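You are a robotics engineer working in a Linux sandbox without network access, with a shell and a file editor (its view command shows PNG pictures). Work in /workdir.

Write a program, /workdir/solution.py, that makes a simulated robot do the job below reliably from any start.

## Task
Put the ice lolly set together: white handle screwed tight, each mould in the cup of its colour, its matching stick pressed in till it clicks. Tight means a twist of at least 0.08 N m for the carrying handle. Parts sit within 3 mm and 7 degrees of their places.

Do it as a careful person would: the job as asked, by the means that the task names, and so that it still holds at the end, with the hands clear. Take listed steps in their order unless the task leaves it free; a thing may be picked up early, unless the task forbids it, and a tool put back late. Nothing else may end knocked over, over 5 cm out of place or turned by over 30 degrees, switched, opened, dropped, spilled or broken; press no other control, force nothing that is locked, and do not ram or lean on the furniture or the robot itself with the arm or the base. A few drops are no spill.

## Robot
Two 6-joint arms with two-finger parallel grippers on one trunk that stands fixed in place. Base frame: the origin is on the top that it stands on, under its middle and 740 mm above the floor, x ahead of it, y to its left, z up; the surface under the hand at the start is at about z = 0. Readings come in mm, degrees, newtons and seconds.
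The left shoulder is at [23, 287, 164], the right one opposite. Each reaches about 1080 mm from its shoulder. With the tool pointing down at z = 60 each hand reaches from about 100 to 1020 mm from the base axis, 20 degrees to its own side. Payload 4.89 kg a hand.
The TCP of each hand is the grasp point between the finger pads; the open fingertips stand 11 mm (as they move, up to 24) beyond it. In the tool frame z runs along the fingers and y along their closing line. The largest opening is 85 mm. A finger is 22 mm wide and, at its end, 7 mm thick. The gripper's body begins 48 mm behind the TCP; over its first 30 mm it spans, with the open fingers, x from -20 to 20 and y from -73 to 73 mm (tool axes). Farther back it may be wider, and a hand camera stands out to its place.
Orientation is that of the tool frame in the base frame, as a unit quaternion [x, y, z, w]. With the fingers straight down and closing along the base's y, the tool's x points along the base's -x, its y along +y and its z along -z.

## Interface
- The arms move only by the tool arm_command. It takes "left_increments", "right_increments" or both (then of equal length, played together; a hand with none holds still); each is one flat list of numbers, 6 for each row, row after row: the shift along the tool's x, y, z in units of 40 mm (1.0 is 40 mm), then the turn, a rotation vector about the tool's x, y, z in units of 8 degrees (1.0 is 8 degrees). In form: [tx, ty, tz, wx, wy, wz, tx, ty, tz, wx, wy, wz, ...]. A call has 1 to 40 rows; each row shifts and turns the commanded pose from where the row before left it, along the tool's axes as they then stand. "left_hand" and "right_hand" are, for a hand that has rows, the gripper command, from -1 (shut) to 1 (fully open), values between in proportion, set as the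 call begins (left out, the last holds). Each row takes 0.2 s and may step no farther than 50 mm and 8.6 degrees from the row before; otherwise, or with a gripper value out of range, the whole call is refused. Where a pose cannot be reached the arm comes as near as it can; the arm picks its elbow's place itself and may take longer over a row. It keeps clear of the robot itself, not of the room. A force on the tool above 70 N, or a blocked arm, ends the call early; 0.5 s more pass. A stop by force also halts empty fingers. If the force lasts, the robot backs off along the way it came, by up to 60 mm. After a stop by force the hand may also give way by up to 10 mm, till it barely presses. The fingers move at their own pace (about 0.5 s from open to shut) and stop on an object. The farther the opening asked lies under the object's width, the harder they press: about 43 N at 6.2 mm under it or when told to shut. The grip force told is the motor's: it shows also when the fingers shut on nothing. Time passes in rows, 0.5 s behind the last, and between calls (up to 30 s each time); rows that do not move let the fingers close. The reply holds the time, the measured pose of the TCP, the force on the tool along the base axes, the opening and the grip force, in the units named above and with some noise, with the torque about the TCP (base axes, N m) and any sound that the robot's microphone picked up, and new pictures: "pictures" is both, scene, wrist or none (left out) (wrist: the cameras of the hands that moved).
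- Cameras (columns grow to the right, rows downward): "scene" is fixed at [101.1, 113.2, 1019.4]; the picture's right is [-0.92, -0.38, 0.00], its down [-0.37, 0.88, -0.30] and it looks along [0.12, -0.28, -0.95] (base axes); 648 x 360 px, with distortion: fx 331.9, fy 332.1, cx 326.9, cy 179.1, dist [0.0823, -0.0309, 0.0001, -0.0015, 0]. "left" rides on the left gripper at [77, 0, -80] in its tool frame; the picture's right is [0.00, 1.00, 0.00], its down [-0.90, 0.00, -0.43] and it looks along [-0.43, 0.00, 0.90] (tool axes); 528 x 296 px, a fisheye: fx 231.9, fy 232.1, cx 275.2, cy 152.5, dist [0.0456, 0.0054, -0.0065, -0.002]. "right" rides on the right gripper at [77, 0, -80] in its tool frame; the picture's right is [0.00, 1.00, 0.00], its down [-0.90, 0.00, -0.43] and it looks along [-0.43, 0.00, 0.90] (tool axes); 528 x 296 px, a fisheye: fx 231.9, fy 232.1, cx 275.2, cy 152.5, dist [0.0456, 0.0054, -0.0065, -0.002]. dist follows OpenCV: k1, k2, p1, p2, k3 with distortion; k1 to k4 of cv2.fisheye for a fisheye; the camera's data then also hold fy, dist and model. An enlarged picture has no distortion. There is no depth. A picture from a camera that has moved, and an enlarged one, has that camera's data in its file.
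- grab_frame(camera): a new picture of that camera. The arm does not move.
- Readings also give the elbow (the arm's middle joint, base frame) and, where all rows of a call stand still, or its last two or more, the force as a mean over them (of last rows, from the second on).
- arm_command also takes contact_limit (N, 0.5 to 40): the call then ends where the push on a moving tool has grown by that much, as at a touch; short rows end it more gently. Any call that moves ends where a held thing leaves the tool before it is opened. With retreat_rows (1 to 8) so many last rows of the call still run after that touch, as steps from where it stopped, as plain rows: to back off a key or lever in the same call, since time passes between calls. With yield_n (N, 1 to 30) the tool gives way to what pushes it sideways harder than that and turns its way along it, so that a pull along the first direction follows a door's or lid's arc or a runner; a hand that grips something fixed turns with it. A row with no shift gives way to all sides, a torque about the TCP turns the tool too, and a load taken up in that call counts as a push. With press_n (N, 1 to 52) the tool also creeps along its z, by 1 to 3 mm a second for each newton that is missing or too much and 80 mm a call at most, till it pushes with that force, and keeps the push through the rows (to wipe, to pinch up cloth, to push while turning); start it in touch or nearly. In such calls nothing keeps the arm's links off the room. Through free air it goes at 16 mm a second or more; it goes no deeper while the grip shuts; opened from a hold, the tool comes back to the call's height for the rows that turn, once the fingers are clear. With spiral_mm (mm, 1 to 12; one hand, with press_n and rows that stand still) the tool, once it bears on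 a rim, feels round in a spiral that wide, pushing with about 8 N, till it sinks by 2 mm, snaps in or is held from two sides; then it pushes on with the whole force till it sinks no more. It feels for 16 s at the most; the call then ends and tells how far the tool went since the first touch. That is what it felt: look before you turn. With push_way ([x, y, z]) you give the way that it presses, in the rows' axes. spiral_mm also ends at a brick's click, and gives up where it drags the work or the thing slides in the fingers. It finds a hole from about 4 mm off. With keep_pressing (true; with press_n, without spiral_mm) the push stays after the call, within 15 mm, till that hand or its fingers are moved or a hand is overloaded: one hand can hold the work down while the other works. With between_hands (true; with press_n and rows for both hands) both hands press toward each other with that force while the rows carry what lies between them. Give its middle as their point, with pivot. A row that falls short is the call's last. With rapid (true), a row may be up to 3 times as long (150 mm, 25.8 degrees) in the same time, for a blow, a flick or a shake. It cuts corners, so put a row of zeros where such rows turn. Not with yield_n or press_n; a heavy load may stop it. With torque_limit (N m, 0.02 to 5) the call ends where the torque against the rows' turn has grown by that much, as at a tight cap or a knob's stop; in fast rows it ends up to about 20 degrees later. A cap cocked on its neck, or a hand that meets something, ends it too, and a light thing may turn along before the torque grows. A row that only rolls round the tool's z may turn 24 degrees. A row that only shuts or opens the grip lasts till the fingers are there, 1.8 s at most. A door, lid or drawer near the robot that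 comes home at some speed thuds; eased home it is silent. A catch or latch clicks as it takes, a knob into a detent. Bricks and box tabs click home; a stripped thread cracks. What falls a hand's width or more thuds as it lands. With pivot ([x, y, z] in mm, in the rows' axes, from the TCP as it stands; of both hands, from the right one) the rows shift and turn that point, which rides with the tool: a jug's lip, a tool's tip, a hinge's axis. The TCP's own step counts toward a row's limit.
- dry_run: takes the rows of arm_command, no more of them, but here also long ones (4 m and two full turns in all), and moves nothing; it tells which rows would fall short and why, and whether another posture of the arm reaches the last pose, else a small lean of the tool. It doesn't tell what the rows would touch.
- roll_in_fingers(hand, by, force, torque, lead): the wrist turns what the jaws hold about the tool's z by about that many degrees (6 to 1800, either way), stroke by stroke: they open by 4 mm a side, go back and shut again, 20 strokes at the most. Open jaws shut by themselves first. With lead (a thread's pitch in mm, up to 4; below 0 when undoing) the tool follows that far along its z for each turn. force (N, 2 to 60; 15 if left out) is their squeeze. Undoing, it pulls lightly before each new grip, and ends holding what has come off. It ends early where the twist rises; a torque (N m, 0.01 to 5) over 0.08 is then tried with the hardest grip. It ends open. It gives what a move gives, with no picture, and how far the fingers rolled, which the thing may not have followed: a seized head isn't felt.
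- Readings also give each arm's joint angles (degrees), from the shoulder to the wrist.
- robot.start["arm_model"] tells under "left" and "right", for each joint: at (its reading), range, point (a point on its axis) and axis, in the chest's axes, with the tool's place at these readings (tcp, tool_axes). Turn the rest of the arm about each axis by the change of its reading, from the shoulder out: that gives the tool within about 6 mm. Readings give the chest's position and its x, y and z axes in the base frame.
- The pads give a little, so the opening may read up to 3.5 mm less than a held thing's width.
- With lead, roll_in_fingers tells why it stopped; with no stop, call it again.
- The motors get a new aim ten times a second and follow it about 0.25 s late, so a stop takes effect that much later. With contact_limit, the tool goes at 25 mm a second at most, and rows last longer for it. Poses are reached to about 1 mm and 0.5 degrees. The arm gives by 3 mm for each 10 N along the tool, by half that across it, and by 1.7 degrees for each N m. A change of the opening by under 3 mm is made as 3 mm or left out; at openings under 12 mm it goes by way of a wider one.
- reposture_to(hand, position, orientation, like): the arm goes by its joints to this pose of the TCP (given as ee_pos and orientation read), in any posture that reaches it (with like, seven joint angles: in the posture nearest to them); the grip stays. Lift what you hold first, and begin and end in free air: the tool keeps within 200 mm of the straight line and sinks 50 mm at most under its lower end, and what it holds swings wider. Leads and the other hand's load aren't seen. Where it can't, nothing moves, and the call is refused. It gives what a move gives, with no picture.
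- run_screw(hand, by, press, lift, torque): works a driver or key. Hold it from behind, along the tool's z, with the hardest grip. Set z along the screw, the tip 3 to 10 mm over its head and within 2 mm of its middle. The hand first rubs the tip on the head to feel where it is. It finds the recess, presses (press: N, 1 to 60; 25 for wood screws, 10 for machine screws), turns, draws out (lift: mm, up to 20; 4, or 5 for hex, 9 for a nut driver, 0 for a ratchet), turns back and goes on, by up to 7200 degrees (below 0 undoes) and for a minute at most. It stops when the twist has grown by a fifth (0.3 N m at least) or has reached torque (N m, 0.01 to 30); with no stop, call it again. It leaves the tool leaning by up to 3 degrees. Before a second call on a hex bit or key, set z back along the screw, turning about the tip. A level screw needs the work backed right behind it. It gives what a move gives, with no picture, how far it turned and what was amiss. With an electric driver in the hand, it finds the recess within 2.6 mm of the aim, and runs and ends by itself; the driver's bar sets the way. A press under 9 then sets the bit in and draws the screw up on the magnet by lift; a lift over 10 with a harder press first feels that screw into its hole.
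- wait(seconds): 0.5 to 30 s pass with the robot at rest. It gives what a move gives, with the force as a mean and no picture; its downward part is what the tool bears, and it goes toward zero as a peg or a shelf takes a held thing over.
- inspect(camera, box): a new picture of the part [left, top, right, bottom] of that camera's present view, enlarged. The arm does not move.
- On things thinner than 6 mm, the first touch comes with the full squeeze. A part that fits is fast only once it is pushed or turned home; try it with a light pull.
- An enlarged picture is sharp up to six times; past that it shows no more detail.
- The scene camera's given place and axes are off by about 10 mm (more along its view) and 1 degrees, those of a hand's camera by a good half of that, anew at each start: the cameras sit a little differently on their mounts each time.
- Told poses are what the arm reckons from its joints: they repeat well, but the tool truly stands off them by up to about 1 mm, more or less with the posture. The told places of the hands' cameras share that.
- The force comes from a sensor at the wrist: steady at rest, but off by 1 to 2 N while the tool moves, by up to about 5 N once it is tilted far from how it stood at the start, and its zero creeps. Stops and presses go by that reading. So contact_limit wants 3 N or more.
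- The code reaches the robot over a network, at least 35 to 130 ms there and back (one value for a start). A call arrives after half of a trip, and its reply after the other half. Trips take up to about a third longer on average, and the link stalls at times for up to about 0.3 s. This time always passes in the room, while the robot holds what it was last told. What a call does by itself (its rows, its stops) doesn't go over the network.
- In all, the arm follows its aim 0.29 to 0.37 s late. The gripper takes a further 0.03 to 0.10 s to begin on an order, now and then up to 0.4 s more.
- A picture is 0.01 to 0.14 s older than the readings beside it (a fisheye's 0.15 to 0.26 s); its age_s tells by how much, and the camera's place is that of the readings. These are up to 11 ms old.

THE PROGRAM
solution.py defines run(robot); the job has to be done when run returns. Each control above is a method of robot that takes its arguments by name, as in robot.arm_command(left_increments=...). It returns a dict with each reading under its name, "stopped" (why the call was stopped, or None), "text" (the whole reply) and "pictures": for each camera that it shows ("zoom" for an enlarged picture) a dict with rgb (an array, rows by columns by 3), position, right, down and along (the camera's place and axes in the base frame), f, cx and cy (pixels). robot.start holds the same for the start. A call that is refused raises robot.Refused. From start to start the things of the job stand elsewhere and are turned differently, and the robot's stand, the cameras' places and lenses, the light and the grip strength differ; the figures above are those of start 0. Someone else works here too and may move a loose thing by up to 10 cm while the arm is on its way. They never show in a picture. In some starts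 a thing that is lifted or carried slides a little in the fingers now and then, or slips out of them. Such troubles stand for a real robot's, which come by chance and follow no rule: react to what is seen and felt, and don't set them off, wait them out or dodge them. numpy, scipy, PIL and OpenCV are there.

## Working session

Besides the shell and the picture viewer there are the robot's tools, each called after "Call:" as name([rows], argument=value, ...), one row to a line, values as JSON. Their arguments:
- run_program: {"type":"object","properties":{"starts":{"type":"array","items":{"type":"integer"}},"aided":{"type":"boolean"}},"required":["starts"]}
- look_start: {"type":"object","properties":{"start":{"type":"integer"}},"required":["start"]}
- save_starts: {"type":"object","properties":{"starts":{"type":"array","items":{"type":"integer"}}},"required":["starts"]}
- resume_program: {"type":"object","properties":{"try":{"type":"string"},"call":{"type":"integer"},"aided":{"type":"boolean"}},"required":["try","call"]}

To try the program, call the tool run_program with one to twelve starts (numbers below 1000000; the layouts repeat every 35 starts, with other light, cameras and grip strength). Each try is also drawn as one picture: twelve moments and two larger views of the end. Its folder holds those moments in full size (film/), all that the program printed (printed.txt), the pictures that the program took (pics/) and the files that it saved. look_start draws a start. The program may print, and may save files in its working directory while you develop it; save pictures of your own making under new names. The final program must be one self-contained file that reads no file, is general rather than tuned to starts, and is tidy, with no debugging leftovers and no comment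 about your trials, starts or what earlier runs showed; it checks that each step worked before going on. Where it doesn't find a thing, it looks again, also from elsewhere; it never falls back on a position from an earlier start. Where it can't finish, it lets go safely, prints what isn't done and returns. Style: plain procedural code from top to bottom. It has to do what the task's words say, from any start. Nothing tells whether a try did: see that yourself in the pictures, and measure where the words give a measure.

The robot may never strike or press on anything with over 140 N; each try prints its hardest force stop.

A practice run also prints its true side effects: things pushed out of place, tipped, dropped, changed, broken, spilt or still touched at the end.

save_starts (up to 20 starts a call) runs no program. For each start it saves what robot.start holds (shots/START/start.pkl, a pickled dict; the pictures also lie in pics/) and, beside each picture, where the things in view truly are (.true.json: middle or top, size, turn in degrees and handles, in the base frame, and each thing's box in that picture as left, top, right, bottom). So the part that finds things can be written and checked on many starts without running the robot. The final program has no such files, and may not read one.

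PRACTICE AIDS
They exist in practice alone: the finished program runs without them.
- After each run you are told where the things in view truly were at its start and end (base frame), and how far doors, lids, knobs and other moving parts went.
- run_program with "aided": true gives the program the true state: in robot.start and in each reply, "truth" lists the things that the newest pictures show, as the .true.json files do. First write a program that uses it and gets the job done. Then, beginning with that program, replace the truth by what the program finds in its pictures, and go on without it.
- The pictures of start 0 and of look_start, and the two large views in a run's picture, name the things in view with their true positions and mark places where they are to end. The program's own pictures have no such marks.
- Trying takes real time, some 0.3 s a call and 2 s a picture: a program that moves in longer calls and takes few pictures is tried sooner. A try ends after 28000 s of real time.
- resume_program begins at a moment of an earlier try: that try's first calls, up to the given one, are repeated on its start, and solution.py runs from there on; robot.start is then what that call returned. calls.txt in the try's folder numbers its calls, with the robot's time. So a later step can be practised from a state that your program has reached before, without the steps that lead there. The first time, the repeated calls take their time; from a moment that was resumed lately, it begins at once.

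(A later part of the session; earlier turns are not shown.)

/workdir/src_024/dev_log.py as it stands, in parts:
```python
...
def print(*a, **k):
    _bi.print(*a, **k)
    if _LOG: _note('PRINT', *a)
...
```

View /workdir/tmp_a.png

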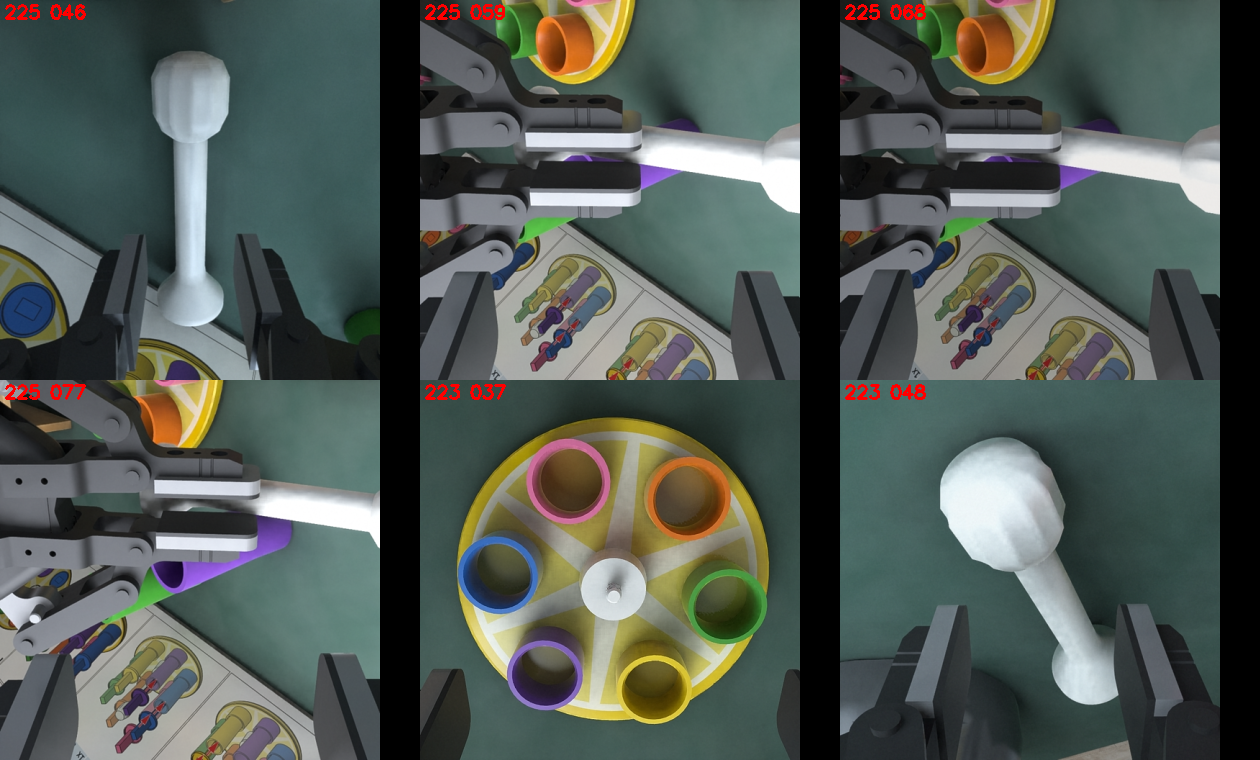

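Call:
run_program(starts=[234,235,236,237,238,239,240,241,242,243,244,245], aided=false)

```text
start 234: the program ran to its end; ended at 1026 s after 503 calls; force stops 0; side effects: none; picture: runs/026_start234/film.png
truly, at the start (base frame, mm): lolly stand middle [269.0, -39.0, 19.0], turned -3.0 degrees; yellow lolly mould middle [378.0, 229.0, 41.0], turned 139.0 degrees; green lolly mould middle [202.0, 290.0, 41.0], turned -145.0 degrees; orange lolly mould middle [54.0, 109.0, 41.0], turned -25.0 degrees; pink lolly mould middle [194.0, 106.0, 41.0], turned -66.0 degrees; blue lolly mould middle [345.0, 109.0, 41.0], turned 109.0 degrees; purple lolly mould middle [208.0, 218.0, 41.0], turned 150.0 degrees; carrying handle middle [472.0, 29.0, 16.0], turned -114.0 degrees; yellow lolly stick middle [129.0, -92.0, 24.0], turned -82.0 degrees; green lolly stick middle [131.0, -297.0, 24.0], turned 164.0 degrees; orange lolly stick middle [122.0, -7.0, 24.0], turned -176.0 degrees; pink lolly stick middle [459.0, -54.0, 23.0], turned 7.0 degrees; blue lolly stick middle [267.0, -364.0, 24.0], turned 153.0 degrees; purple lolly stick middle [481.0, -115.0, 23.0], turned 79.0 degrees; leaflet middle [613.0, 0.0, 133.0], turned -88.0 degrees; stick holder middle [309.0, -235.0, 31.0], turned -95.0 degrees
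truly, at the end (base frame, mm): lolly stand middle [268.0, -40.0, 19.0], turned -14.0 degrees; yellow lolly mould middle [326.0, -55.0, 49.0], turned 143.0 degrees; green lolly mould middle [310.0, 3.0, 49.0], turned -46.0 degrees; orange lolly mould middle [252.0, 18.0, 49.0], turned 168.0 degrees; pink lolly mould middle [210.0, -26.0, 49.0], turned -177.0 degrees; blue lolly mould middle [226.0, -84.0, 49.0], turned 30.0 degrees; purple lolly mould middle [284.0, -99.0, 49.0], turned 109.0 degrees; carrying handle middle [268.0, -40.0, 86.0], turned 132.0 degrees; yellow lolly stick middle [326.0, -55.0, 85.0], turned 166.0 degrees; green lolly stick middle [310.0, 3.0, 85.0], turned 165.0 degrees; orange lolly stick middle [252.0, 18.0, 85.0], turned 166.0 degrees; pink lolly stick middle [210.0, -26.0, 85.0], turned -13.0 degrees; blue lolly stick middle [226.0, -84.0, 85.0], turned -14.0 degrees; purple lolly stick middle [284.0, -99.0, 85.0], turned -14.0 degrees; stick holder middle [309.0, -235.0, 31.0], turned -95.0 degrees; small lemon half middle [350.0, 360.0, 18.0], turned -90.0 degrees
white handle: the white handle is not where it was
white handle: the left hand did not arrive (stopped in row 6 (left hand): the held thing left the tool; the commanded pose is now the measured one)
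The set is put together.

start 235: the program ran to its end; ended at 1223 s after 579 calls; force stops 0; side effects: none; picture: runs/026_start235/film.png
truly, at the start (base frame, mm): lolly stand middle [250.0, 15.0, 19.0], turned -90.0 degrees; yellow lolly mould middle [241.0, 271.0, 41.0], turned 95.0 degrees; green lolly mould middle [222.0, 360.0, 41.0], turned 122.0 degrees; orange lolly mould middle [404.0, 228.0, 41.0], turned 70.0 degrees; pink lolly mould middle [91.0, 58.0, 41.0], turned -165.0 degrees; blue lolly mould middle [85.0, 201.0, 41.0], turned -75.0 degrees; purple lolly mould middle [377.0, 150.0, 41.0], turned -146.0 degrees; carrying handle middle [391.0, 9.0, 16.0], turned 70.0 degrees; yellow lolly stick middle [146.0, -297.0, 24.0], turned -174.0 degrees; green lolly stick middle [249.0, -265.0, 24.0], turned 62.0 degrees; orange lolly stick middle [236.0, 160.0, 24.0], turned 65.0 degrees; pink lolly stick middle [414.0, -91.0, 23.0], turned 61.0 degrees; blue lolly stick middle [247.0, -207.0, 57.0], turned -93.0 degrees; purple lolly stick middle [360.0, -283.0, 24.0], turned 53.0 degrees; leaflet middle [559.0, 28.0, 133.0], turned -93.0 degrees; small lemon half middle [300.0, 410.0, 18.0], turned -90.0 degrees
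truly, at the end (base frame, mm): lolly stand middle [250.0, 16.0, 19.0], turned -91.0 degrees; yellow lolly mould middle [249.0, -44.0, 49.0], turned -76.0 degrees; green lolly mould middle [302.0, -15.0, 49.0], turned 144.0 degrees; orange lolly mould middle [303.0, 45.0, 49.0], turned 43.0 degrees; pink lolly mould middle [251.0, 75.0, 49.0], turned -127.0 degrees; blue lolly mould middle [198.0, 47.0, 49.0], turned 55.0 degrees; purple lolly mould middle [197.0, -13.0, 49.0], turned -12.0 degrees; carrying handle middle [250.0, 16.0, 86.0], turned -165.0 degrees; yellow lolly stick middle [249.0, -44.0, 85.0], turned 89.0 degrees; green lolly stick middle [302.0, -15.0, 85.0], turned 89.0 degrees; orange lolly stick middle [303.0, 45.0, 85.0], turned 89.0 degrees; pink lolly stick middle [388.0, -339.0, 24.0], turned -60.0 degrees; blue lolly stick middle [198.0, 47.0, 85.0], turned 74.0 degrees; purple lolly stick middle [197.0, -13.0, 85.0], turned -91.0 degrees; small lemon half middle [300.0, 410.0, 18.0], turned -90.0 degrees; stick holder middle [249.0, -171.0, 31.0], turned -93.0 degrees
pink stick: the pink stick has left the right hand
pink stick: the left hand did not get the pink stick
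pink stick: the left hand did not get the pink stick
pink stick: the left hand did not get the pink stick
pink stick: the left hand did not get the pink stick
pink stick: the left hand did not get the pink stick
Not done: pink stick

start 236: the program ran to its end; ended at 1797 s after 792 calls; force stops 0; side effects: none; picture: runs/026_start236/film.png
truly, at the start (base frame, mm): lolly stand middle [312.0, -49.0, 19.0], turned -86.0 degrees; yellow lolly mould middle [442.0, 15.0, 41.0], turned 174.0 degrees; green lolly mould middle [310.0, 112.0, 41.0], turned -124.0 degrees; orange lolly mould middle [283.0, 279.0, 41.0], turned -86.0 degrees; pink lolly mould middle [145.0, 173.0, 41.0], turned -81.0 degrees; blue lolly mould middle [510.0, 251.0, 41.0], turned 130.0 degrees; purple lolly mould middle [446.0, 99.0, 41.0], turned 152.0 degrees; carrying handle middle [317.0, 171.0, 16.0], turned -1.0 degrees; yellow lolly stick middle [487.0, -319.0, 23.0], turned 137.0 degrees; green lolly stick middle [130.0, -225.0, 24.0], turned 144.0 degrees; orange lolly stick middle [158.0, 61.0, 24.0], turned 79.0 degrees; pink lolly stick middle [220.0, -331.0, 24.0], turned 117.0 degrees; blue lolly stick middle [354.0, -389.0, 23.0], turned -83.0 degrees; purple lolly stick middle [136.0, -126.0, 24.0], turned 174.0 degrees; leaflet middle [599.0, -26.0, 133.0], turned -91.0 degrees; stick holder middle [344.0, -259.0, 31.0], turned -102.0 degrees
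truly, at the end (base frame, mm): lolly stand middle [287.0, -47.0, 19.0], turned -87.0 degrees; yellow lolly mould middle [291.0, -107.0, 49.0], turned 172.0 degrees; green lolly mould middle [341.0, -75.0, 49.0], turned -106.0 degrees; orange lolly mould middle [338.0, -15.0, 49.0], turned 65.0 degrees; pink lolly mould middle [285.0, 13.0, 49.0], turned -177.0 degrees; blue lolly mould middle [234.0, -19.0, 49.0], turned 60.0 degrees; purple lolly mould middle [408.0, 212.0, 41.0], turned -74.0 degrees; carrying handle middle [287.0, -47.0, 86.0], turned -1.0 degrees; yellow lolly stick middle [291.0, -107.0, 85.0], turned 93.0 degrees; green lolly stick middle [341.0, -75.0, 85.0], turned 93.0 degrees; orange lolly stick middle [338.0, -15.0, 85.0], turned 93.0 degrees; pink lolly stick middle [285.0, 13.0, 85.0], turned -87.0 degrees; blue lolly stick middle [234.0, -19.0, 85.0], turned -87.0 degrees; purple lolly stick middle [136.0, -126.0, 24.0], turned 174.0 degrees; stick holder middle [344.0, -259.0, 31.0], turned -102.0 degrees; small lemon half middle [350.0, 360.0, 18.0], turned -90.0 degrees
green mould: the left hand did not arrive (stopped in row 18 (left hand): the held thing left the tool; the commanded pose is now the measured one)
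purple mould: the purple mould has left the left hand
purple mould: the purple mould does not go in
purple mould: the purple mould does not go in
purple mould: the purple mould does not go in
purple mould: the purple mould does not go in
purple mould: the purple mould does not go in
blue stick: the left hand did not arrive (stopped in row 20 (left hand): the held thing left the tool; the commanded pose is now the measured one)
Not done: purple mould, purple stick

start 237: the program ran to its end; ended at 802 s after 430 calls; force stops 0; side effects: none; picture: runs/026_start237/film.png
truly, at the start (base frame, mm): lolly stand middle [300.0, 15.0, 19.0], turned -90.0 degrees; green lolly mould middle [362.0, 240.0, 41.0], turned 4.0 degrees; orange lolly mould middle [199.0, 299.0, 41.0], turned 120.0 degrees; pink lolly mould middle [264.0, 183.0, 41.0], turned -67.0 degrees; blue lolly mould middle [1.0, 175.0, 41.0], turned 12.0 degrees; carrying handle middle [476.0, 204.0, 16.0], turned -88.0 degrees; yellow lolly stick middle [453.0, -92.0, 24.0], turned -94.0 degrees; green lolly stick middle [477.0, -235.0, 24.0], turned -90.0 degrees; orange lolly stick middle [428.0, 34.0, 24.0], turned 97.0 degrees; pink lolly stick middle [398.0, -257.0, 57.0], turned -88.0 degrees; blue lolly stick middle [143.0, -172.0, 24.0], turned 37.0 degrees; purple lolly stick middle [404.0, -348.0, 24.0], turned -63.0 degrees; leaflet middle [609.0, 15.0, 133.0], turned -90.0 degrees; stick holder middle [325.0, -224.0, 31.0], turned -88.0 degrees; small lemon half middle [350.0, 410.0, 18.0], turned -90.0 degrees; pulp strainer middle [405.0, 525.0, 15.0], turned -90.0 degrees
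truly, at the end (base frame, mm): lolly stand middle [299.0, 15.0, 19.0], turned -90.0 degrees; yellow lolly mould middle [300.0, -44.0, 49.0], turned -167.0 degrees; green lolly mould middle [351.0, -15.0, 49.0], turned -124.0 degrees; orange lolly mould middle [352.0, 45.0, 49.0], turned 49.0 degrees; pink lolly mould middle [299.0, 76.0, 49.0], turned -62.0 degrees; blue lolly mould middle [247.0, 46.0, 49.0], turned 115.0 degrees; purple lolly mould middle [247.0, -15.0, 49.0], turned -165.0 degrees; carrying handle middle [299.0, 15.0, 86.0], turned -60.0 degrees; yellow lolly stick middle [300.0, -44.0, 85.0], turned 90.0 degrees; green lolly stick middle [351.0, -15.0, 85.0], turned 90.0 degrees; orange lolly stick middle [352.0, 45.0, 85.0], turned 90.0 degrees; pink lolly stick middle [299.0, 76.0, 85.0], turned 90.0 degrees; blue lolly stick middle [247.0, 46.0, 85.0], turned -90.0 degrees; purple lolly stick middle [247.0, -15.0, 85.0], turned -89.0 degrees; stick holder middle [325.0, -224.0, 31.0], turned -88.0 degrees; small lemon half middle [350.0, 410.0, 18.0], turned -90.0 degrees
The set is put together.

start 238: the program ran to its end; ended at 920 s after 447 calls; force stops 0; side effects: none; picture: runs/026_start238/film.png
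truly, at the start (base frame, mm): lolly stand middle [300.0, -35.0, 19.0], turned -90.0 degrees; yellow lolly mould middle [176.0, 227.0, 41.0], turned -6.0 degrees; green lolly mould middle [454.0, 122.0, 41.0], turned 148.0 degrees; orange lolly mould middle [461.0, 242.0, 41.0], turned 165.0 degrees; pink lolly mould middle [306.0, 109.0, 41.0], turned 165.0 degrees; blue lolly mould middle [202.0, 149.0, 41.0], turned -116.0 degrees; purple lolly mould middle [388.0, 122.0, 41.0], turned 17.0 degrees; carrying handle middle [263.0, 288.0, 16.0], turned -65.0 degrees; yellow lolly stick middle [463.0, -293.0, 24.0], turned 137.0 degrees; green lolly stick middle [165.0, -123.0, 24.0], turned -46.0 degrees; orange lolly stick middle [445.0, -105.0, 24.0], turned 9.0 degrees; pink lolly stick middle [465.0, -195.0, 23.0], turned -127.0 degrees; blue lolly stick middle [307.0, -357.0, 24.0], turned 158.0 degrees; purple lolly stick middle [167.0, -185.0, 24.0], turned 17.0 degrees; leaflet middle [613.0, -10.0, 133.0], turned -91.0 degrees; small lemon half middle [350.0, 360.0, 18.0], turned -90.0 degrees
truly, at the end (base frame, mm): lolly stand middle [301.0, -34.0, 19.0], turned -90.0 degrees; yellow lolly mould middle [302.0, -94.0, 49.0], turned -37.0 degrees; green lolly mould middle [353.0, -64.0, 49.0], turned -180.0 degrees; orange lolly mould middle [353.0, -4.0, 49.0], turned -104.0 degrees; pink lolly mould middle [301.0, 25.0, 49.0], turned -9.0 degrees; blue lolly mould middle [248.0, -4.0, 49.0], turned 129.0 degrees; purple lolly mould middle [248.0, -65.0, 49.0], turned -65.0 degrees; carrying handle middle [301.0, -34.0, 86.0], turned -59.0 degrees; yellow lolly stick middle [302.0, -94.0, 85.0], turned -89.0 degrees; green lolly stick middle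 [353.0, -64.0, 85.0], turned -90.0 degrees; orange lolly stick middle [353.0, -4.0, 85.0], turned -90.0 degrees; pink lolly stick middle [301.0, 25.0, 85.0], turned 91.0 degrees; blue lolly stick middle [248.0, -4.0, 85.0], turned 90.0 degrees; purple lolly stick middle [248.0, -65.0, 85.0], turned -90.0 degrees; stick holder middle [310.0, -250.0, 31.0], turned -90.0 degrees; small lemon half middle [350.0, 360.0, 18.0], turned -90.0 degrees
The set is put together.

start 239: the program ran to its end; ended at 935 s after 490 calls; force stops 0; side effects: none; picture: runs/026_start239/film.png
truly, at the start (base frame, mm): lolly stand middle [244.0, 5.0, 19.0], turned -48.0 degrees; yellow lolly mould middle [225.0, 256.0, 41.0], turned 92.0 degrees; green lolly mould middle [250.0, 383.0, 41.0], turned 171.0 degrees; orange lolly mould middle [77.0, 101.0, 41.0], turned 34.0 degrees; pink lolly mould middle [404.0, 232.0, 41.0], turned 124.0 degrees; blue lolly mould middle [439.0, 117.0, 41.0], turned 109.0 degrees; purple lolly mould middle [298.0, 216.0, 41.0], turned 134.0 degrees; carrying handle middle [451.0, -61.0, 15.0], turned 39.0 degrees; yellow lolly stick middle [253.0, -313.0, 24.0], turned 71.0 degrees; green lolly stick middle [238.0, -236.0, 57.0], turned -90.0 degrees; orange lolly stick middle [466.0, -238.0, 23.0], turned 130.0 degrees; pink lolly stick middle [399.0, 22.0, 23.0], turned 135.0 degrees; blue lolly stick middle [151.0, -226.0, 23.0], turned -149.0 degrees; purple lolly stick middle [404.0, -310.0, 24.0], turned 128.0 degrees; leaflet middle [609.0, 15.0, 133.0], turned -90.0 degrees; stick holder middle [310.0, -200.0, 31.0], turned -90.0 degrees
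truly, at the end (base frame, mm): lolly stand middle [243.0, 5.0, 19.0], turned -48.0 degrees; yellow lolly mould middle [283.0, -39.0, 49.0], turned 75.0 degrees; green lolly mould middle [302.0, 17.0, 49.0], turned -103.0 degrees; orange lolly mould middle [262.0, 62.0, 49.0], turned -157.0 degrees; pink lolly mould middle [202.0, 49.0, 49.0], turned -48.0 degrees; blue lolly mould middle [185.0, -7.0, 49.0], turned 12.0 degrees; purple lolly mould middle [224.0, -53.0, 49.0], turned 72.0 degrees; carrying handle middle [243.0, 5.0, 86.0], turned 34.0 degrees; yellow lolly stick middle [283.0, -39.0, 85.0], turned -49.0 degrees; green lolly stick middle [302.0, 17.0, 85.0], turned -48.0 degrees; orange lolly stick middle [262.0, 62.0, 85.0], turned 132.0 degrees; pink lolly stick middle [202.0, 49.0, 85.0], turned -48.0 degrees; blue lolly stick middle [185.0, -7.0, 85.0], turned -49.0 degrees; purple lolly stick middle [224.0, -53.0, 85.0], turned -47.0 degrees; stick holder middle [310.0, -200.0, 31.0], turned -90.0 degrees; small lemon half middle [350.0, 410.0, 18.0], turned -90.0 degrees
yellow stick: the yellow stick has left the right hand
yellow stick: the yellow stick has left the right hand
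The set is put together.

start 240: the program ran to its end; ended at 910 s after 444 calls; force stops 0; side effects: none; picture: runs/026_start240/film.png
truly, at the start (base frame, mm): lolly stand middle [307.0, -43.0, 19.0], turned 86.0 degrees; yellow lolly mould middle [411.0, 92.0, 41.0], turned 95.0 degrees; green lolly mould middle [161.0, 205.0, 41.0], turned 135.0 degrees; orange lolly mould middle [289.0, 118.0, 41.0], turned 61.0 degrees; pink lolly mould middle [466.0, -10.0, 41.0], turned 76.0 degrees; blue lolly mould middle [470.0, 73.0, 41.0], turned -82.0 degrees; purple lolly mould middle [106.0, -68.0, 41.0], turned 138.0 degrees; carrying handle middle [357.0, 245.0, 16.0], turned -54.0 degrees; yellow lolly stick middle [485.0, -310.0, 24.0], turned -2.0 degrees; green lolly stick middle [147.0, -220.0, 24.0], turned -5.0 degrees; orange lolly stick middle [383.0, -342.0, 23.0], turned 81.0 degrees; pink lolly stick middle [457.0, -108.0, 23.0], turned -50.0 degrees; blue lolly stick middle [463.0, -203.0, 24.0], turned 82.0 degrees; purple lolly stick middle [174.0, 53.0, 24.0], turned 95.0 degrees; leaflet middle [618.0, -29.0, 133.0], turned -90.0 degrees; stick holder middle [310.0, -239.0, 31.0], turned -92.0 degrees
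truly, at the end (base frame, mm): lolly stand middle [305.0, -43.0, 19.0], turned 88.0 degrees; yellow lolly mould middle [307.0, 17.0, 49.0], turned -179.0 degrees; green lolly mould middle [254.0, -11.0, 49.0], turned -40.0 degrees; orange lolly mould middle [252.0, -71.0, 49.0], turned -56.0 degrees; pink lolly mould middle [304.0, -103.0, 49.0], turned -16.0 degrees; blue lolly mould middle [357.0, -74.0, 49.0], turned -99.0 degrees; purple lolly mould middle [359.0, -14.0, 49.0], turned 131.0 degrees; carrying handle middle [305.0, -43.0, 86.0], turned 119.0 degrees; yellow lolly stick middle [307.0, 17.0, 85.0], turned 88.0 degrees; green lolly stick middle [254.0, -11.0, 85.0], turned 89.0 degrees; orange lolly stick middle [252.0, -71.0, 85.0], turned 89.0 degrees; pink lolly stick middle [304.0, -103.0, 85.0], turned -91.0 degrees; blue lolly stick middle [357.0, -74.0, 85.0], turned 89.0 degrees; purple lolly stick middle [359.0, -14.0, 85.0], turned -91.0 degrees; stick holder middle [310.0, -239.0, 31.0], turned -92.0 degrees; small lemon half middle [350.0, 360.0, 18.0], turned -90.0 degrees
The set is put together.

start 241: the program ran to its end; ended at 889 s after 442 calls; force stops 0; side effects: none; picture: runs/026_start241/film.png
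truly, at the start (base frame, mm): lolly stand middle [300.0, -35.0, 19.0], turned -90.0 degrees; yellow lolly mould middle [184.0, 217.0, 41.0], turned -79.0 degrees; green lolly mould middle [209.0, 127.0, 41.0], turned -89.0 degrees; orange lolly mould middle [380.0, 96.0, 41.0], turned -56.0 degrees; pink lolly mould middle [249.0, 314.0, 41.0], turned -65.0 degrees; blue lolly mould middle [324.0, 224.0, 41.0], turned -40.0 degrees; purple lolly mould middle [301.0, 142.0, 41.0], turned -93.0 degrees; carrying handle middle [132.0, -27.0, 16.0], turned 133.0 degrees; yellow lolly stick middle [265.0, -367.0, 24.0], turned -173.0 degrees; green lolly stick middle [474.0, -87.0, 24.0], turned -37.0 degrees; orange lolly stick middle [452.0, -174.0, 24.0], turned -91.0 degrees; pink lolly stick middle [155.0, -175.0, 24.0], turned -83.0 degrees; blue lolly stick middle [147.0, -306.0, 24.0], turned -147.0 degrees; purple lolly stick middle [452.0, -241.0, 24.0], turned 128.0 degrees; leaflet middle [610.0, -27.0, 133.0], turned -90.0 degrees; stick holder middle [310.0, -241.0, 31.0], turned -90.0 degrees
truly, at the end (base frame, mm): lolly stand middle [300.0, -36.0, 19.0], turned -103.0 degrees; yellow lolly mould middle [287.0, -94.0, 49.0], turned 158.0 degrees; green lolly mould middle [344.0, -77.0, 49.0], turned -122.0 degrees; orange lolly mould middle [357.0, -19.0, 49.0], turned -47.0 degrees; pink lolly mould middle [314.0, 23.0, 49.0], turned -24.0 degrees; blue lolly mould middle [255.0, 5.0, 49.0], turned 72.0 degrees; purple lolly mould middle [243.0, -53.0, 49.0], turned 85.0 degrees; carrying handle middle [300.0, -36.0, 86.0], turned 15.0 degrees; yellow lolly stick middle [287.0, -94.0, 85.0], turned 77.0 degrees; green lolly stick middle [344.0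, -77.0, 85.0], turned 77.0 degrees; orange lolly stick middle [357.0, -19.0, 85.0], turned 78.0 degrees; pink lolly stick middle [314.0, 23.0, 85.0], turned -103.0 degrees; blue lolly stick middle [255.0, 5.0, 85.0], turned -103.0 degrees; purple lolly stick middle [243.0, -53.0, 85.0], turned 77.0 degrees; stick holder middle [310.0, -241.0, 31.0], turned -90.0 degrees; small lemon half middle [350.0, 360.0, 18.0], turned -90.0 degrees
The set is put together.

start 242: the program ran to its end; ended at 847 s after 434 calls; force stops 0; side effects: none; picture: runs/026_start242/film.png
truly, at the start (base frame, mm): lolly stand middle [209.0, -9.0, 19.0], turned -14.0 degrees; yellow lolly mould middle [96.0, 169.0, 41.0], turned 145.0 degrees; green lolly mould middle [337.0, 238.0, 41.0], turned 127.0 degrees; orange lolly mould middle [245.0, 207.0, 41.0], turned 177.0 degrees; pink lolly mould middle [339.0, 332.0, 41.0], turned 112.0 degrees; blue lolly mould middle [184.0, 183.0, 41.0], turned -82.0 degrees; purple lolly mould middle [203.0, 353.0, 41.0], turned 48.0 degrees; carrying handle middle [398.0, 67.0, 16.0], turned -119.0 degrees; yellow lolly stick middle [382.0, -164.0, 57.0], turned -90.0 degrees; green lolly stick middle [464.0, -233.0, 23.0], turned 134.0 degrees; orange lolly stick middle [158.0, -238.0, 24.0], turned 3.0 degrees; pink lolly stick middle [271.0, -333.0, 24.0], turned -52.0 degrees; blue lolly stick middle [417.0, -25.0, 24.0], turned 78.0 degrees; purple lolly stick middle [366.0, -333.0, 24.0], turned -65.0 degrees; leaflet middle [609.0, 15.0, 133.0], turned -90.0 degrees; stick holder middle [310.0, -200.0, 31.0], turned -90.0 degrees
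truly, at the end (base frame, mm): lolly stand middle [210.0, -8.0, 19.0], turned -14.0 degrees; yellow lolly mould middle [268.0, -23.0, 49.0], turned -171.0 degrees; green lolly mould middle [251.0, 34.0, 49.0], turned -142.0 degrees; orange lolly mould middle [194.0, 50.0, 49.0], turned -64.0 degrees; pink lolly mould middle [152.0, 7.0, 49.0], turned -107.0 degrees; blue lolly mould middle [168.0, -52.0, 49.0], turned -160.0 degrees; purple lolly mould middle [226.0, -67.0, 49.0], turned -6.0 degrees; carrying handle middle [210.0, -8.0, 86.0], turned 45.0 degrees; yellow lolly stick middle [268.0, -23.0, 85.0], turned -15.0 degrees; green lolly stick middle [251.0, 34.0, 85.0], turned 166.0 degrees; orange lolly stick middle [194.0, 50.0, 85.0], turned 166.0 degrees; pink lolly stick middle [152.0, 7.0, 85.0], turned 166.0 degrees; blue lolly stick middle [168.0, -52.0, 85.0], turned -14.0 degrees; purple lolly stick middle [226.0, -67.0, 85.0], turned -14.0 degrees; stick holder middle [310.0, -200.0, 31.0], turned -90.0 degrees; small lemon half middle [350.0, 410.0, 18.0], turned -90.0 degrees
The set is put together.

start 243: the program ran to its end; ended at 850 s after 436 calls; force stops 0; side effects: none; picture: runs/026_start243/film.png
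truly, at the start (base frame, mm): lolly stand middle [206.0, -101.0, 19.0], turned -166.0 degrees; yellow lolly mould middle [355.0, 109.0, 41.0], turned -93.0 degrees; green lolly mould middle [458.0, 24.0, 41.0], turned -110.0 degrees; orange lolly mould middle [413.0, 126.0, 41.0], turned 10.0 degrees; pink lolly mould middle [456.0, -55.0, 41.0], turned -100.0 degrees; blue lolly mould middle [391.0, 228.0, 41.0], turned -59.0 degrees; purple lolly mould middle [67.0, 82.0, 41.0], turned 48.0 degrees; carrying handle middle [430.0, -166.0, 16.0], turned -40.0 degrees; yellow lolly stick middle [451.0, -374.0, 24.0], turned 85.0 degrees; green lolly stick middle [124.0, -276.0, 24.0], turned 139.0 degrees; orange lolly stick middle [331.0, -409.0, 24.0], turned -17.0 degrees; pink lolly stick middle [240.0, -418.0, 23.0], turned 14.0 degrees; blue lolly stick middle [310.0, -336.0, 57.0], turned -90.0 degrees; purple lolly stick middle [371.0, -34.0, 23.0], turned -136.0 degrees; leaflet middle [609.0, -85.0, 133.0], turned -90.0 degrees; stick holder middle [310.0, -300.0, 31.0], turned -90.0 degrees
truly, at the end (base frame, mm): lolly stand middle [205.0, -102.0, 19.0], turned -167.0 degrees; yellow lolly mould middle [147.0, -115.0, 49.0], turned -78.0 degrees; green lolly mould middle [187.0, -159.0, 49.0], turned 105.0 degrees; orange lolly mould middle [246.0, -147.0, 49.0], turned 152.0 degrees; pink lolly mould middle [264.0, -89.0, 49.0], turned -111.0 degrees; blue lolly mould middle [223.0, -44.0, 49.0], turned -170.0 degrees; purple lolly mould middle [165.0, -58.0, 49.0], turned 92.0 degrees; carrying handle middle [205.0, -102.0, 86.0], turned -120.0 degrees; yellow lolly stick middle [147.0, -115.0, 85.0], turned 12.0 degrees; green lolly stick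 middle [187.0, -159.0, 85.0], turned 12.0 degrees; orange lolly stick middle [246.0, -147.0, 85.0], turned 12.0 degrees; pink lolly stick middle [264.0, -89.0, 85.0], turned -168.0 degrees; blue lolly stick middle [223.0, -44.0, 85.0], turned 13.0 degrees; purple lolly stick middle [165.0, -58.0, 85.0], turned -167.0 degrees; stick holder middle [310.0, -300.0, 31.0], turned -90.0 degrees; small lemon half middle [350.0, 310.0, 18.0], turned -90.0 degrees
The set is put together.

start 244: the program ran to its end; ended at 878 s after 442 calls; force stops 0; side effects: none; picture: runs/026_start244/film.png
truly, at the start (base frame, mm): lolly stand middle [286.0, -37.0, 19.0], turned 1.0 degrees; yellow lolly mould middle [446.0, 67.0, 41.0], turned -128.0 degrees; green lolly mould middle [125.0, 142.0, 41.0], turned 99.0 degrees; orange lolly mould middle [267.0, 272.0, 41.0], turned 86.0 degrees; pink lolly mould middle [519.0, 219.0, 41.0], turned -168.0 degrees; blue lolly mould middle [456.0, 155.0, 41.0], turned -71.0 degrees; purple lolly mould middle [183.0, 291.0, 41.0], turned -28.0 degrees; carrying handle middle [348.0, 141.0, 16.0], turned -130.0 degrees; yellow lolly stick middle [370.0, -368.0, 24.0], turned -141.0 degrees; green lolly stick middle [115.0, -258.0, 24.0], turned -142.0 degrees; orange lolly stick middle [456.0, -186.0, 24.0], turned -117.0 degrees; pink lolly stick middle [456.0, -60.0, 24.0], turned -64.0 degrees; blue lolly stick middle [467.0, -257.0, 24.0], turned -82.0 degrees; purple lolly stick middle [200.0, -393.0, 24.0], turned -100.0 degrees; leaflet middle [609.0, -35.0, 133.0], turned -90.0 degrees; stick holder middle [271.0, -239.0, 31.0], turned -92.0 degrees
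truly, at the end (base frame, mm): lolly stand middle [286.0, -36.0, 19.0], turned 1.0 degrees; yellow lolly mould middle [346.0, -34.0, 49.0], turned -13.0 degrees; green lolly mould middle [315.0, 16.0, 49.0], turned -46.0 degrees; orange lolly mould middle [256.0, 15.0, 49.0], turned -38.0 degrees; pink lolly mould middle [227.0, -38.0, 49.0], turned 129.0 degrees; blue lolly mould middle [258.0, -89.0, 49.0], turned -65.0 degrees; purple lolly mould middle [318.0, -88.0, 49.0], turned -24.0 degrees; carrying handle middle [286.0, -36.0, 86.0], turned 109.0 degrees; yellow lolly stick middle [346.0, -34.0, 85.0], turned -179.0 degrees; green lolly stick middle [315.0, 16.0, 85.0], turned -178.0 degrees; orange lolly stick middle [256.0, 15.0, 85.0], turned 2.0 degrees; pink lolly stick middle [227.0, -38.0, 85.0], turned -179.0 degrees; blue lolly stick middle [258.0, -89.0, 85.0], turned -178.0 degrees; purple lolly stick middle [318.0, -88.0, 85.0], turned 2.0 degrees; small lemon half middle [350.0, 360.0, 18.0], turned -90.0 degrees; stick holder middle [271.0, -239.0, 31.0], turned -92.0 degrees
The set is put together.

start 245: the program ran to its end; ended at 960 s after 486 calls; force stops 0; side effects: none; picture: runs/026_start245/film.png
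truly, at the start (base frame, mm): lolly stand middle [277.0, -111.0, 19.0], turned -87.0 degrees; yellow lolly mould middle [343.0, 61.0, 41.0], turned -66.0 degrees; green lolly mould middle [125.0, -188.0, 41.0], turned -98.0 degrees; orange lolly mould middle [303.0, 170.0, 41.0], turned 74.0 degrees; pink lolly mould middle [148.0, 122.0, 41.0], turned 82.0 degrees; blue lolly mould middle [140.0, -70.0, 41.0], turned -138.0 degrees; purple lolly mould middle [484.0, 144.0, 41.0], turned -77.0 degrees; carrying handle middle [440.0, 30.0, 16.0], turned 50.0 degrees; yellow lolly stick middle [474.0, -272.0, 24.0], turned 23.0 degrees; green lolly stick middle [147.0, -256.0, 24.0], turned 178.0 degrees; orange lolly stick middle [399.0, -465.0, 24.0], turned 100.0 degrees; pink lolly stick middle [246.0, -461.0, 24.0], turned 168.0 degrees; blue lolly stick middle [466.0, -128.0, 24.0], turned -102.0 degrees; purple lolly stick middle [486.0, -368.0, 24.0], turned 2.0 degrees; leaflet middle [613.0, -135.0, 133.0], turned -90.0 degrees; small lemon half middle [350.0, 260.0, 18.0], turned -90.0 degrees
truly, at the end (base frame, mm): lolly stand middle [278.0, -111.0, 19.0], turned -86.0 degrees; yellow lolly mould middle [282.0, -170.0, 49.0], turned -51.0 degrees; green lolly mould middle [332.0, -138.0, 49.0], turned 66.0 degrees; orange lolly mould middle [328.0, -78.0, 49.0], turned -140.0 degrees; pink lolly mould middle [275.0, -51.0, 49.0], turned 172.0 degrees; blue lolly mould middle [224.0, -84.0, 49.0], turned -177.0 degrees; purple lolly mould middle [228.0, -144.0, 49.0], turned -130.0 degrees; carrying handle middle [278.0, -111.0, 86.0], turned -40.0 degrees; yellow lolly stick middle [282.0, -170.0, 85.0], turned 93.0 degrees; green lolly stick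 middle [332.0, -138.0, 85.0], turned 93.0 degrees; orange lolly stick middle [328.0, -78.0, 85.0], turned 94.0 degrees; pink lolly stick middle [275.0, -51.0, 85.0], turned 94.0 degrees; blue lolly stick middle [224.0, -84.0, 85.0], turned -87.0 degrees; purple lolly stick middle [227.0, -144.0, 85.0], turned -86.0 degrees; stick holder middle [314.0, -350.0, 31.0], turned -90.0 degrees; pulp strainer middle [405.0, 375.0, 15.0], turned -90.0 degrees
pink mould: the left hand did not arrive (stopped in row 8 (left hand): the held thing left the tool; the commanded pose is now the measured one)
The set is put together.
```

View /workdir/runs/026_start235/film.png

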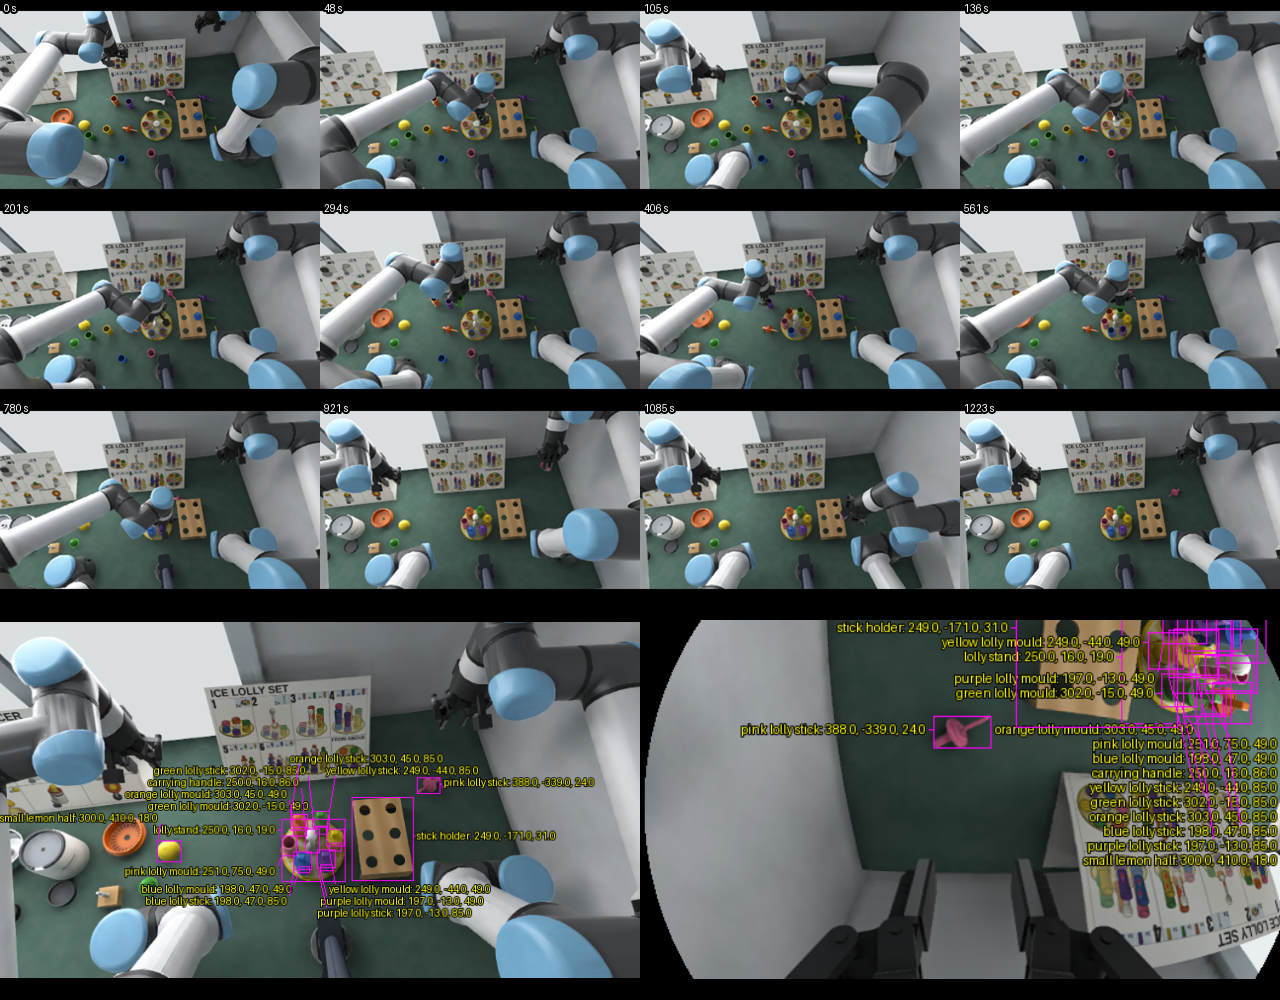

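View /workdir/runs/026_start236/film.png

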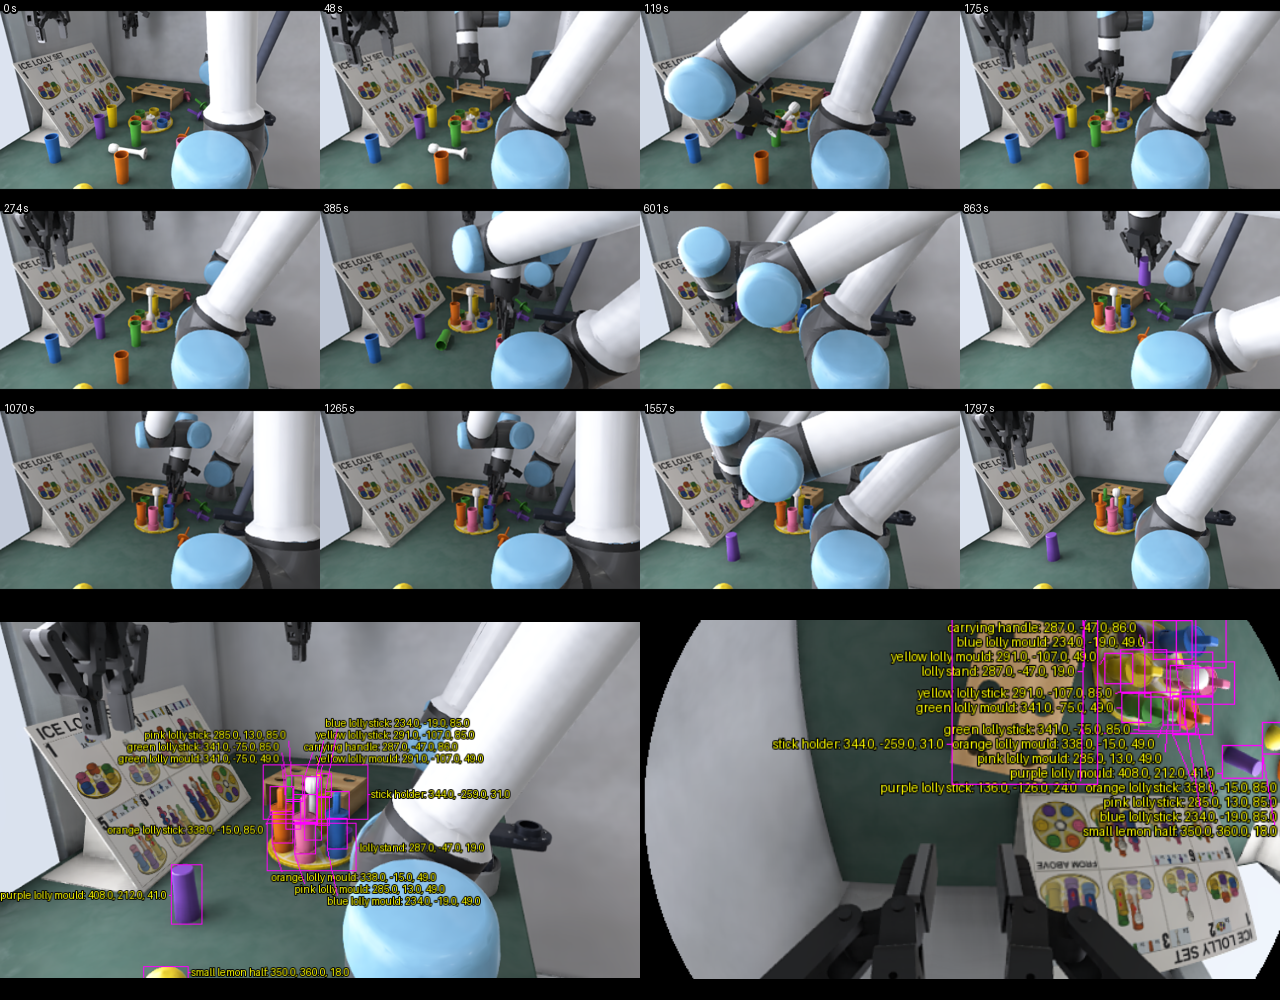

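```bash
cd /workdir; cat build.sh; cat mkresume.py; ls src; cat src/z*.py 2>/dev/null | head -120; for s in 235 236; do echo $s; grep wait runs/026_start$s/calls.txt | tr '\n' ';'; done
```

```text
#!/bin/bash
# build.sh [dev]
cd /workdir
cat src/a_motion.py src/b_camera.py src/b_fit.py src/b_find.py src/c_survey.py src/c_grasp.py src/d_handle.py > solution.py
if [ "$1" = dev ]; then cat src/dev_truth.py src/dev_log.py >> solution.py; fi
python3 -m pyflakes solution.py 2>/dev/null; python3 -c "import ast;ast.parse(open('solution.py').read())"; wc -l solution.py
# mkresume.py RUN LIMIT_EXTRA [stop-after-part] : dev build that can be resumed within RUN (aided)
import sys,pickle,os,numpy as np
os.system('./build.sh dev')
st=pickle.load(open(f'runs/{sys.argv[1]}/start.pkl','rb'))
def plain(x):
    if isinstance(x,dict): return {k:plain(v) for k,v in x.items()}
    if isinstance(x,(list,tuple,np.ndarray)): return [plain(v) for v in x]
    return x.item() if isinstance(x,np.generic) else x
keep={k:plain(st[k]) for k in ('arm_model','chest axes','chest position')}
open('solution.py','a').write(f'''
_run2 = run
def run(robot):
    global _LIMIT
    start = {{**{keep!r}, **robot.wait(seconds=0.5)}}
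    start['pictures'] = {{h: robot.grab_frame(camera=h)['pictures'][h] for h in HANDS}}
    _LIMIT = start['t'] + {sys.argv[2]}
    class R:
        Refused = robot.Refused
        def __getattr__(s, n): return start if n == 'start' else getattr(robot, n)
    _run2(R())
_next_part = next_part
def next_part():
    if {sys.argv[3] if len(sys.argv)>3 else 'none'!r} in done: raise TimeoutError('enough')
    return _next_part()
''')
a_motion.py
b_camera.py
b_find.py
b_fit.py
c_grasp.py
c_survey.py
d_handle.py
dev_log.py
dev_truth.py
exp1.py
exp2.py
exp3.py
exp4.py
exp5.py
exp6.py
235
337 649.9 s wait;428 827.1 s wait;459 907.5 s wait;490 986.6 s wait;521 1063.6 s wait;552 1144.2 s wait;236
135 293.7 s wait;230 457.7 s wait;340 702.1 s wait;391 844.7 s wait;442 986.7 s wait;493 1127.5 s wait;544 1267.7 s wait;724 1636.2 s wait;
```

```bash
cd /workdir && cat > mont.py <<'E'
import sys,glob,cv2,numpy as np,json
run,lo,hi=sys.argv[1],int(sys.argv[2]),int(sys.argv[3]); pat=sys.argv[4] if len(sys.argv)>4 else 'zoom'
fs=[f for f in sorted(glob.glob(f'runs/{run}/pics/*.png'),key=lambda f:int(f.split('/')[-1].split('_')[0])) if lo<=int(f.split('/')[-1].split('_')[0])<=hi and pat in f.split('/')[-1]]
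print([f.split('/')[-1] for f in fs])
ts=[]
for f in fs[:12]:
    im=cv2.imread(f);h,w=im.shape[:2];s=min(320/w,310/h);im=cv2.resize(im,(int(w*s),int(h*s)),interpolation=cv2.INTER_AREA)
    t=np.zeros((310,320,3),np.uint8);t[:im.shape[0],:im.shape[1]]=im;cv2.putText(t,f.split('/')[-1][:-4],(4,18),0,0.6,(0,0,255),2);ts.append(t)
while len(ts)%4: ts.append(ts[0]*0)
cv2.imwrite(sys.argv[5] if len(sys.argv)>5 else 'tmp_a.png',np.vstack([np.hstack(ts[i:i+4]) for i in range(0,len(ts),4)]))
E
cat runs/026_start235/pics/$(ls runs/026_start235/pics | grep zoom.json | head -1); echo; ls runs/026_start235/pics | grep png | tr '\n' ' ' | sed 's/.png//g' | cut -c 700-; echo; grep -c . runs/026_start235/calls.txt; awk '$4=="inspect"||$4=="grab_frame"{n++} $4=="wait"{print "wait at",$1,"after",n,"pictures"}' runs/026_start235/calls.txt;  awk '$4=="inspect"||$4=="grab_frame"{n++} $4=="wait"{print "236 wait at",$1,"after",n,"pictures"}' runs/026_start236/calls.txt; ls runs/026_start236/pics | grep png | tr '\n' ' ' | sed 's/.png//g' | cut -c 400-1500
```

```text
{"position": [219.2, 67.5, 250.6], "right": [0.8653, 0.5014, 0.0051], "down": [0.4864, -0.8418, 0.2338], "along": [0.1215, -0.1999, -0.9722], "f": 580.0, "cx": 264.4, "cy": 271.6, "age_s": 0.259}
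oom 412_zoom 419_zoom 426_zoom 436_zoom 443_zoom 445_zoom 453_zoom 459_zoom 469_zoom 479_right 481_right 483_right 485_right 488_left 490_left 493_left 495_left 502_zoom 512_right 514_right 516_right 518_right 521_left 523_left 525_left 527_left 535_zoom 544_right 546_right 548_right 550_right 553_left 555_left 558_left 560_left 567_zoom 576_right 578_right 581_right 583_right 586_left 588_left 590_left 592_left 599_zoom 609_right 611_right 613_right 615_right 618_left 620_left 622_left 624_left 

579
wait at 337 after 64 pictures
wait at 428 after 83 pictures
wait at 459 after 92 pictures
wait at 490 after 101 pictures
wait at 521 after 110 pictures
wait at 552 after 119 pictures
236 wait at 135 after 25 pictures
236 wait at 230 after 49 pictures
236 wait at 340 after 75 pictures
236 wait at 391 after 92 pictures
236 wait at 442 after 109 pictures
236 wait at 493 after 126 pictures
236 wait at 544 after 143 pictures
236 wait at 724 after 175 pictures
2_zoom 224_zoom 232_zoom 237_zoom 243_zoom 246_zoom 248_zoom 255_zoom 260_zoom 270_left 272_left 274_left 277_left 280_right 282_right 284_right 286_right 293_zoom 304_zoom 311_zoom 313_zoom 315_zoom 323_zoom 328_zoom 334_zoom 345_zoom 352_zoom 354_zoom 356_zoom 363_zoom 365_zoom 367_zoom 373_zoom 375_zoom 377_zoom 387_left 389_left 392_left 394_left 397_right 399_right 401_right 403_right 406_zoom 409_zoom 411_zoom 417_zoom 419_zoom 421_zoom 428_zoom 430_zoom 432_zoom 441_left 443_left 446_left 448_left 451_right 453_right 455_right 457_right 460_zoom 462_zoom 464_zoom 471_zoom 473_zoom 475_zoom 482_zoom 484_zoom 486_zoom 495_left 497_left 499_left 502_left 505_right 507_right 509_right 511_right 514_zoom 516_zoom 518_zoom 525_zoom 527_zoom 529_zoom 535_zoom 537_zoom 539_zoom 549_left 551_left 553_left 555_left 558_right 560_right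 562_right 564_right 567_zoom 569_zoom 572_zoom 578_zoom 580_zoom 582_zoom 588_zoom 590_zoom 592_zoom 602_left 604_left 606_left 608_left 611_right 613_right 615_right 617_right 631_zoom 641_zoom 648_zoom 650_zoom 657_zoom 664_zoom 674_zoom 681_zoom 683_zoom
```

```bash
cd /workdir && python mont.py 026_start235 436 600 zoom tmp_a.png; python mont.py 026_start236 237 354 zoom tmp_b.png
```

```text
['436_zoom.png', '443_zoom.png', '445_zoom.png', '453_zoom.png', '459_zoom.png', '469_zoom.png', '502_zoom.png', '535_zoom.png', '567_zoom.png', '599_zoom.png']
['237_zoom.png', '243_zoom.png', '246_zoom.png', '248_zoom.png', '255_zoom.png', '260_zoom.png', '293_zoom.png', '304_zoom.png', '311_zoom.png', '313_zoom.png', '315_zoom.png', '323_zoom.png', '328_zoom.png', '334_zoom.png', '345_zoom.png', '352_zoom.png', '354_zoom.png']
```

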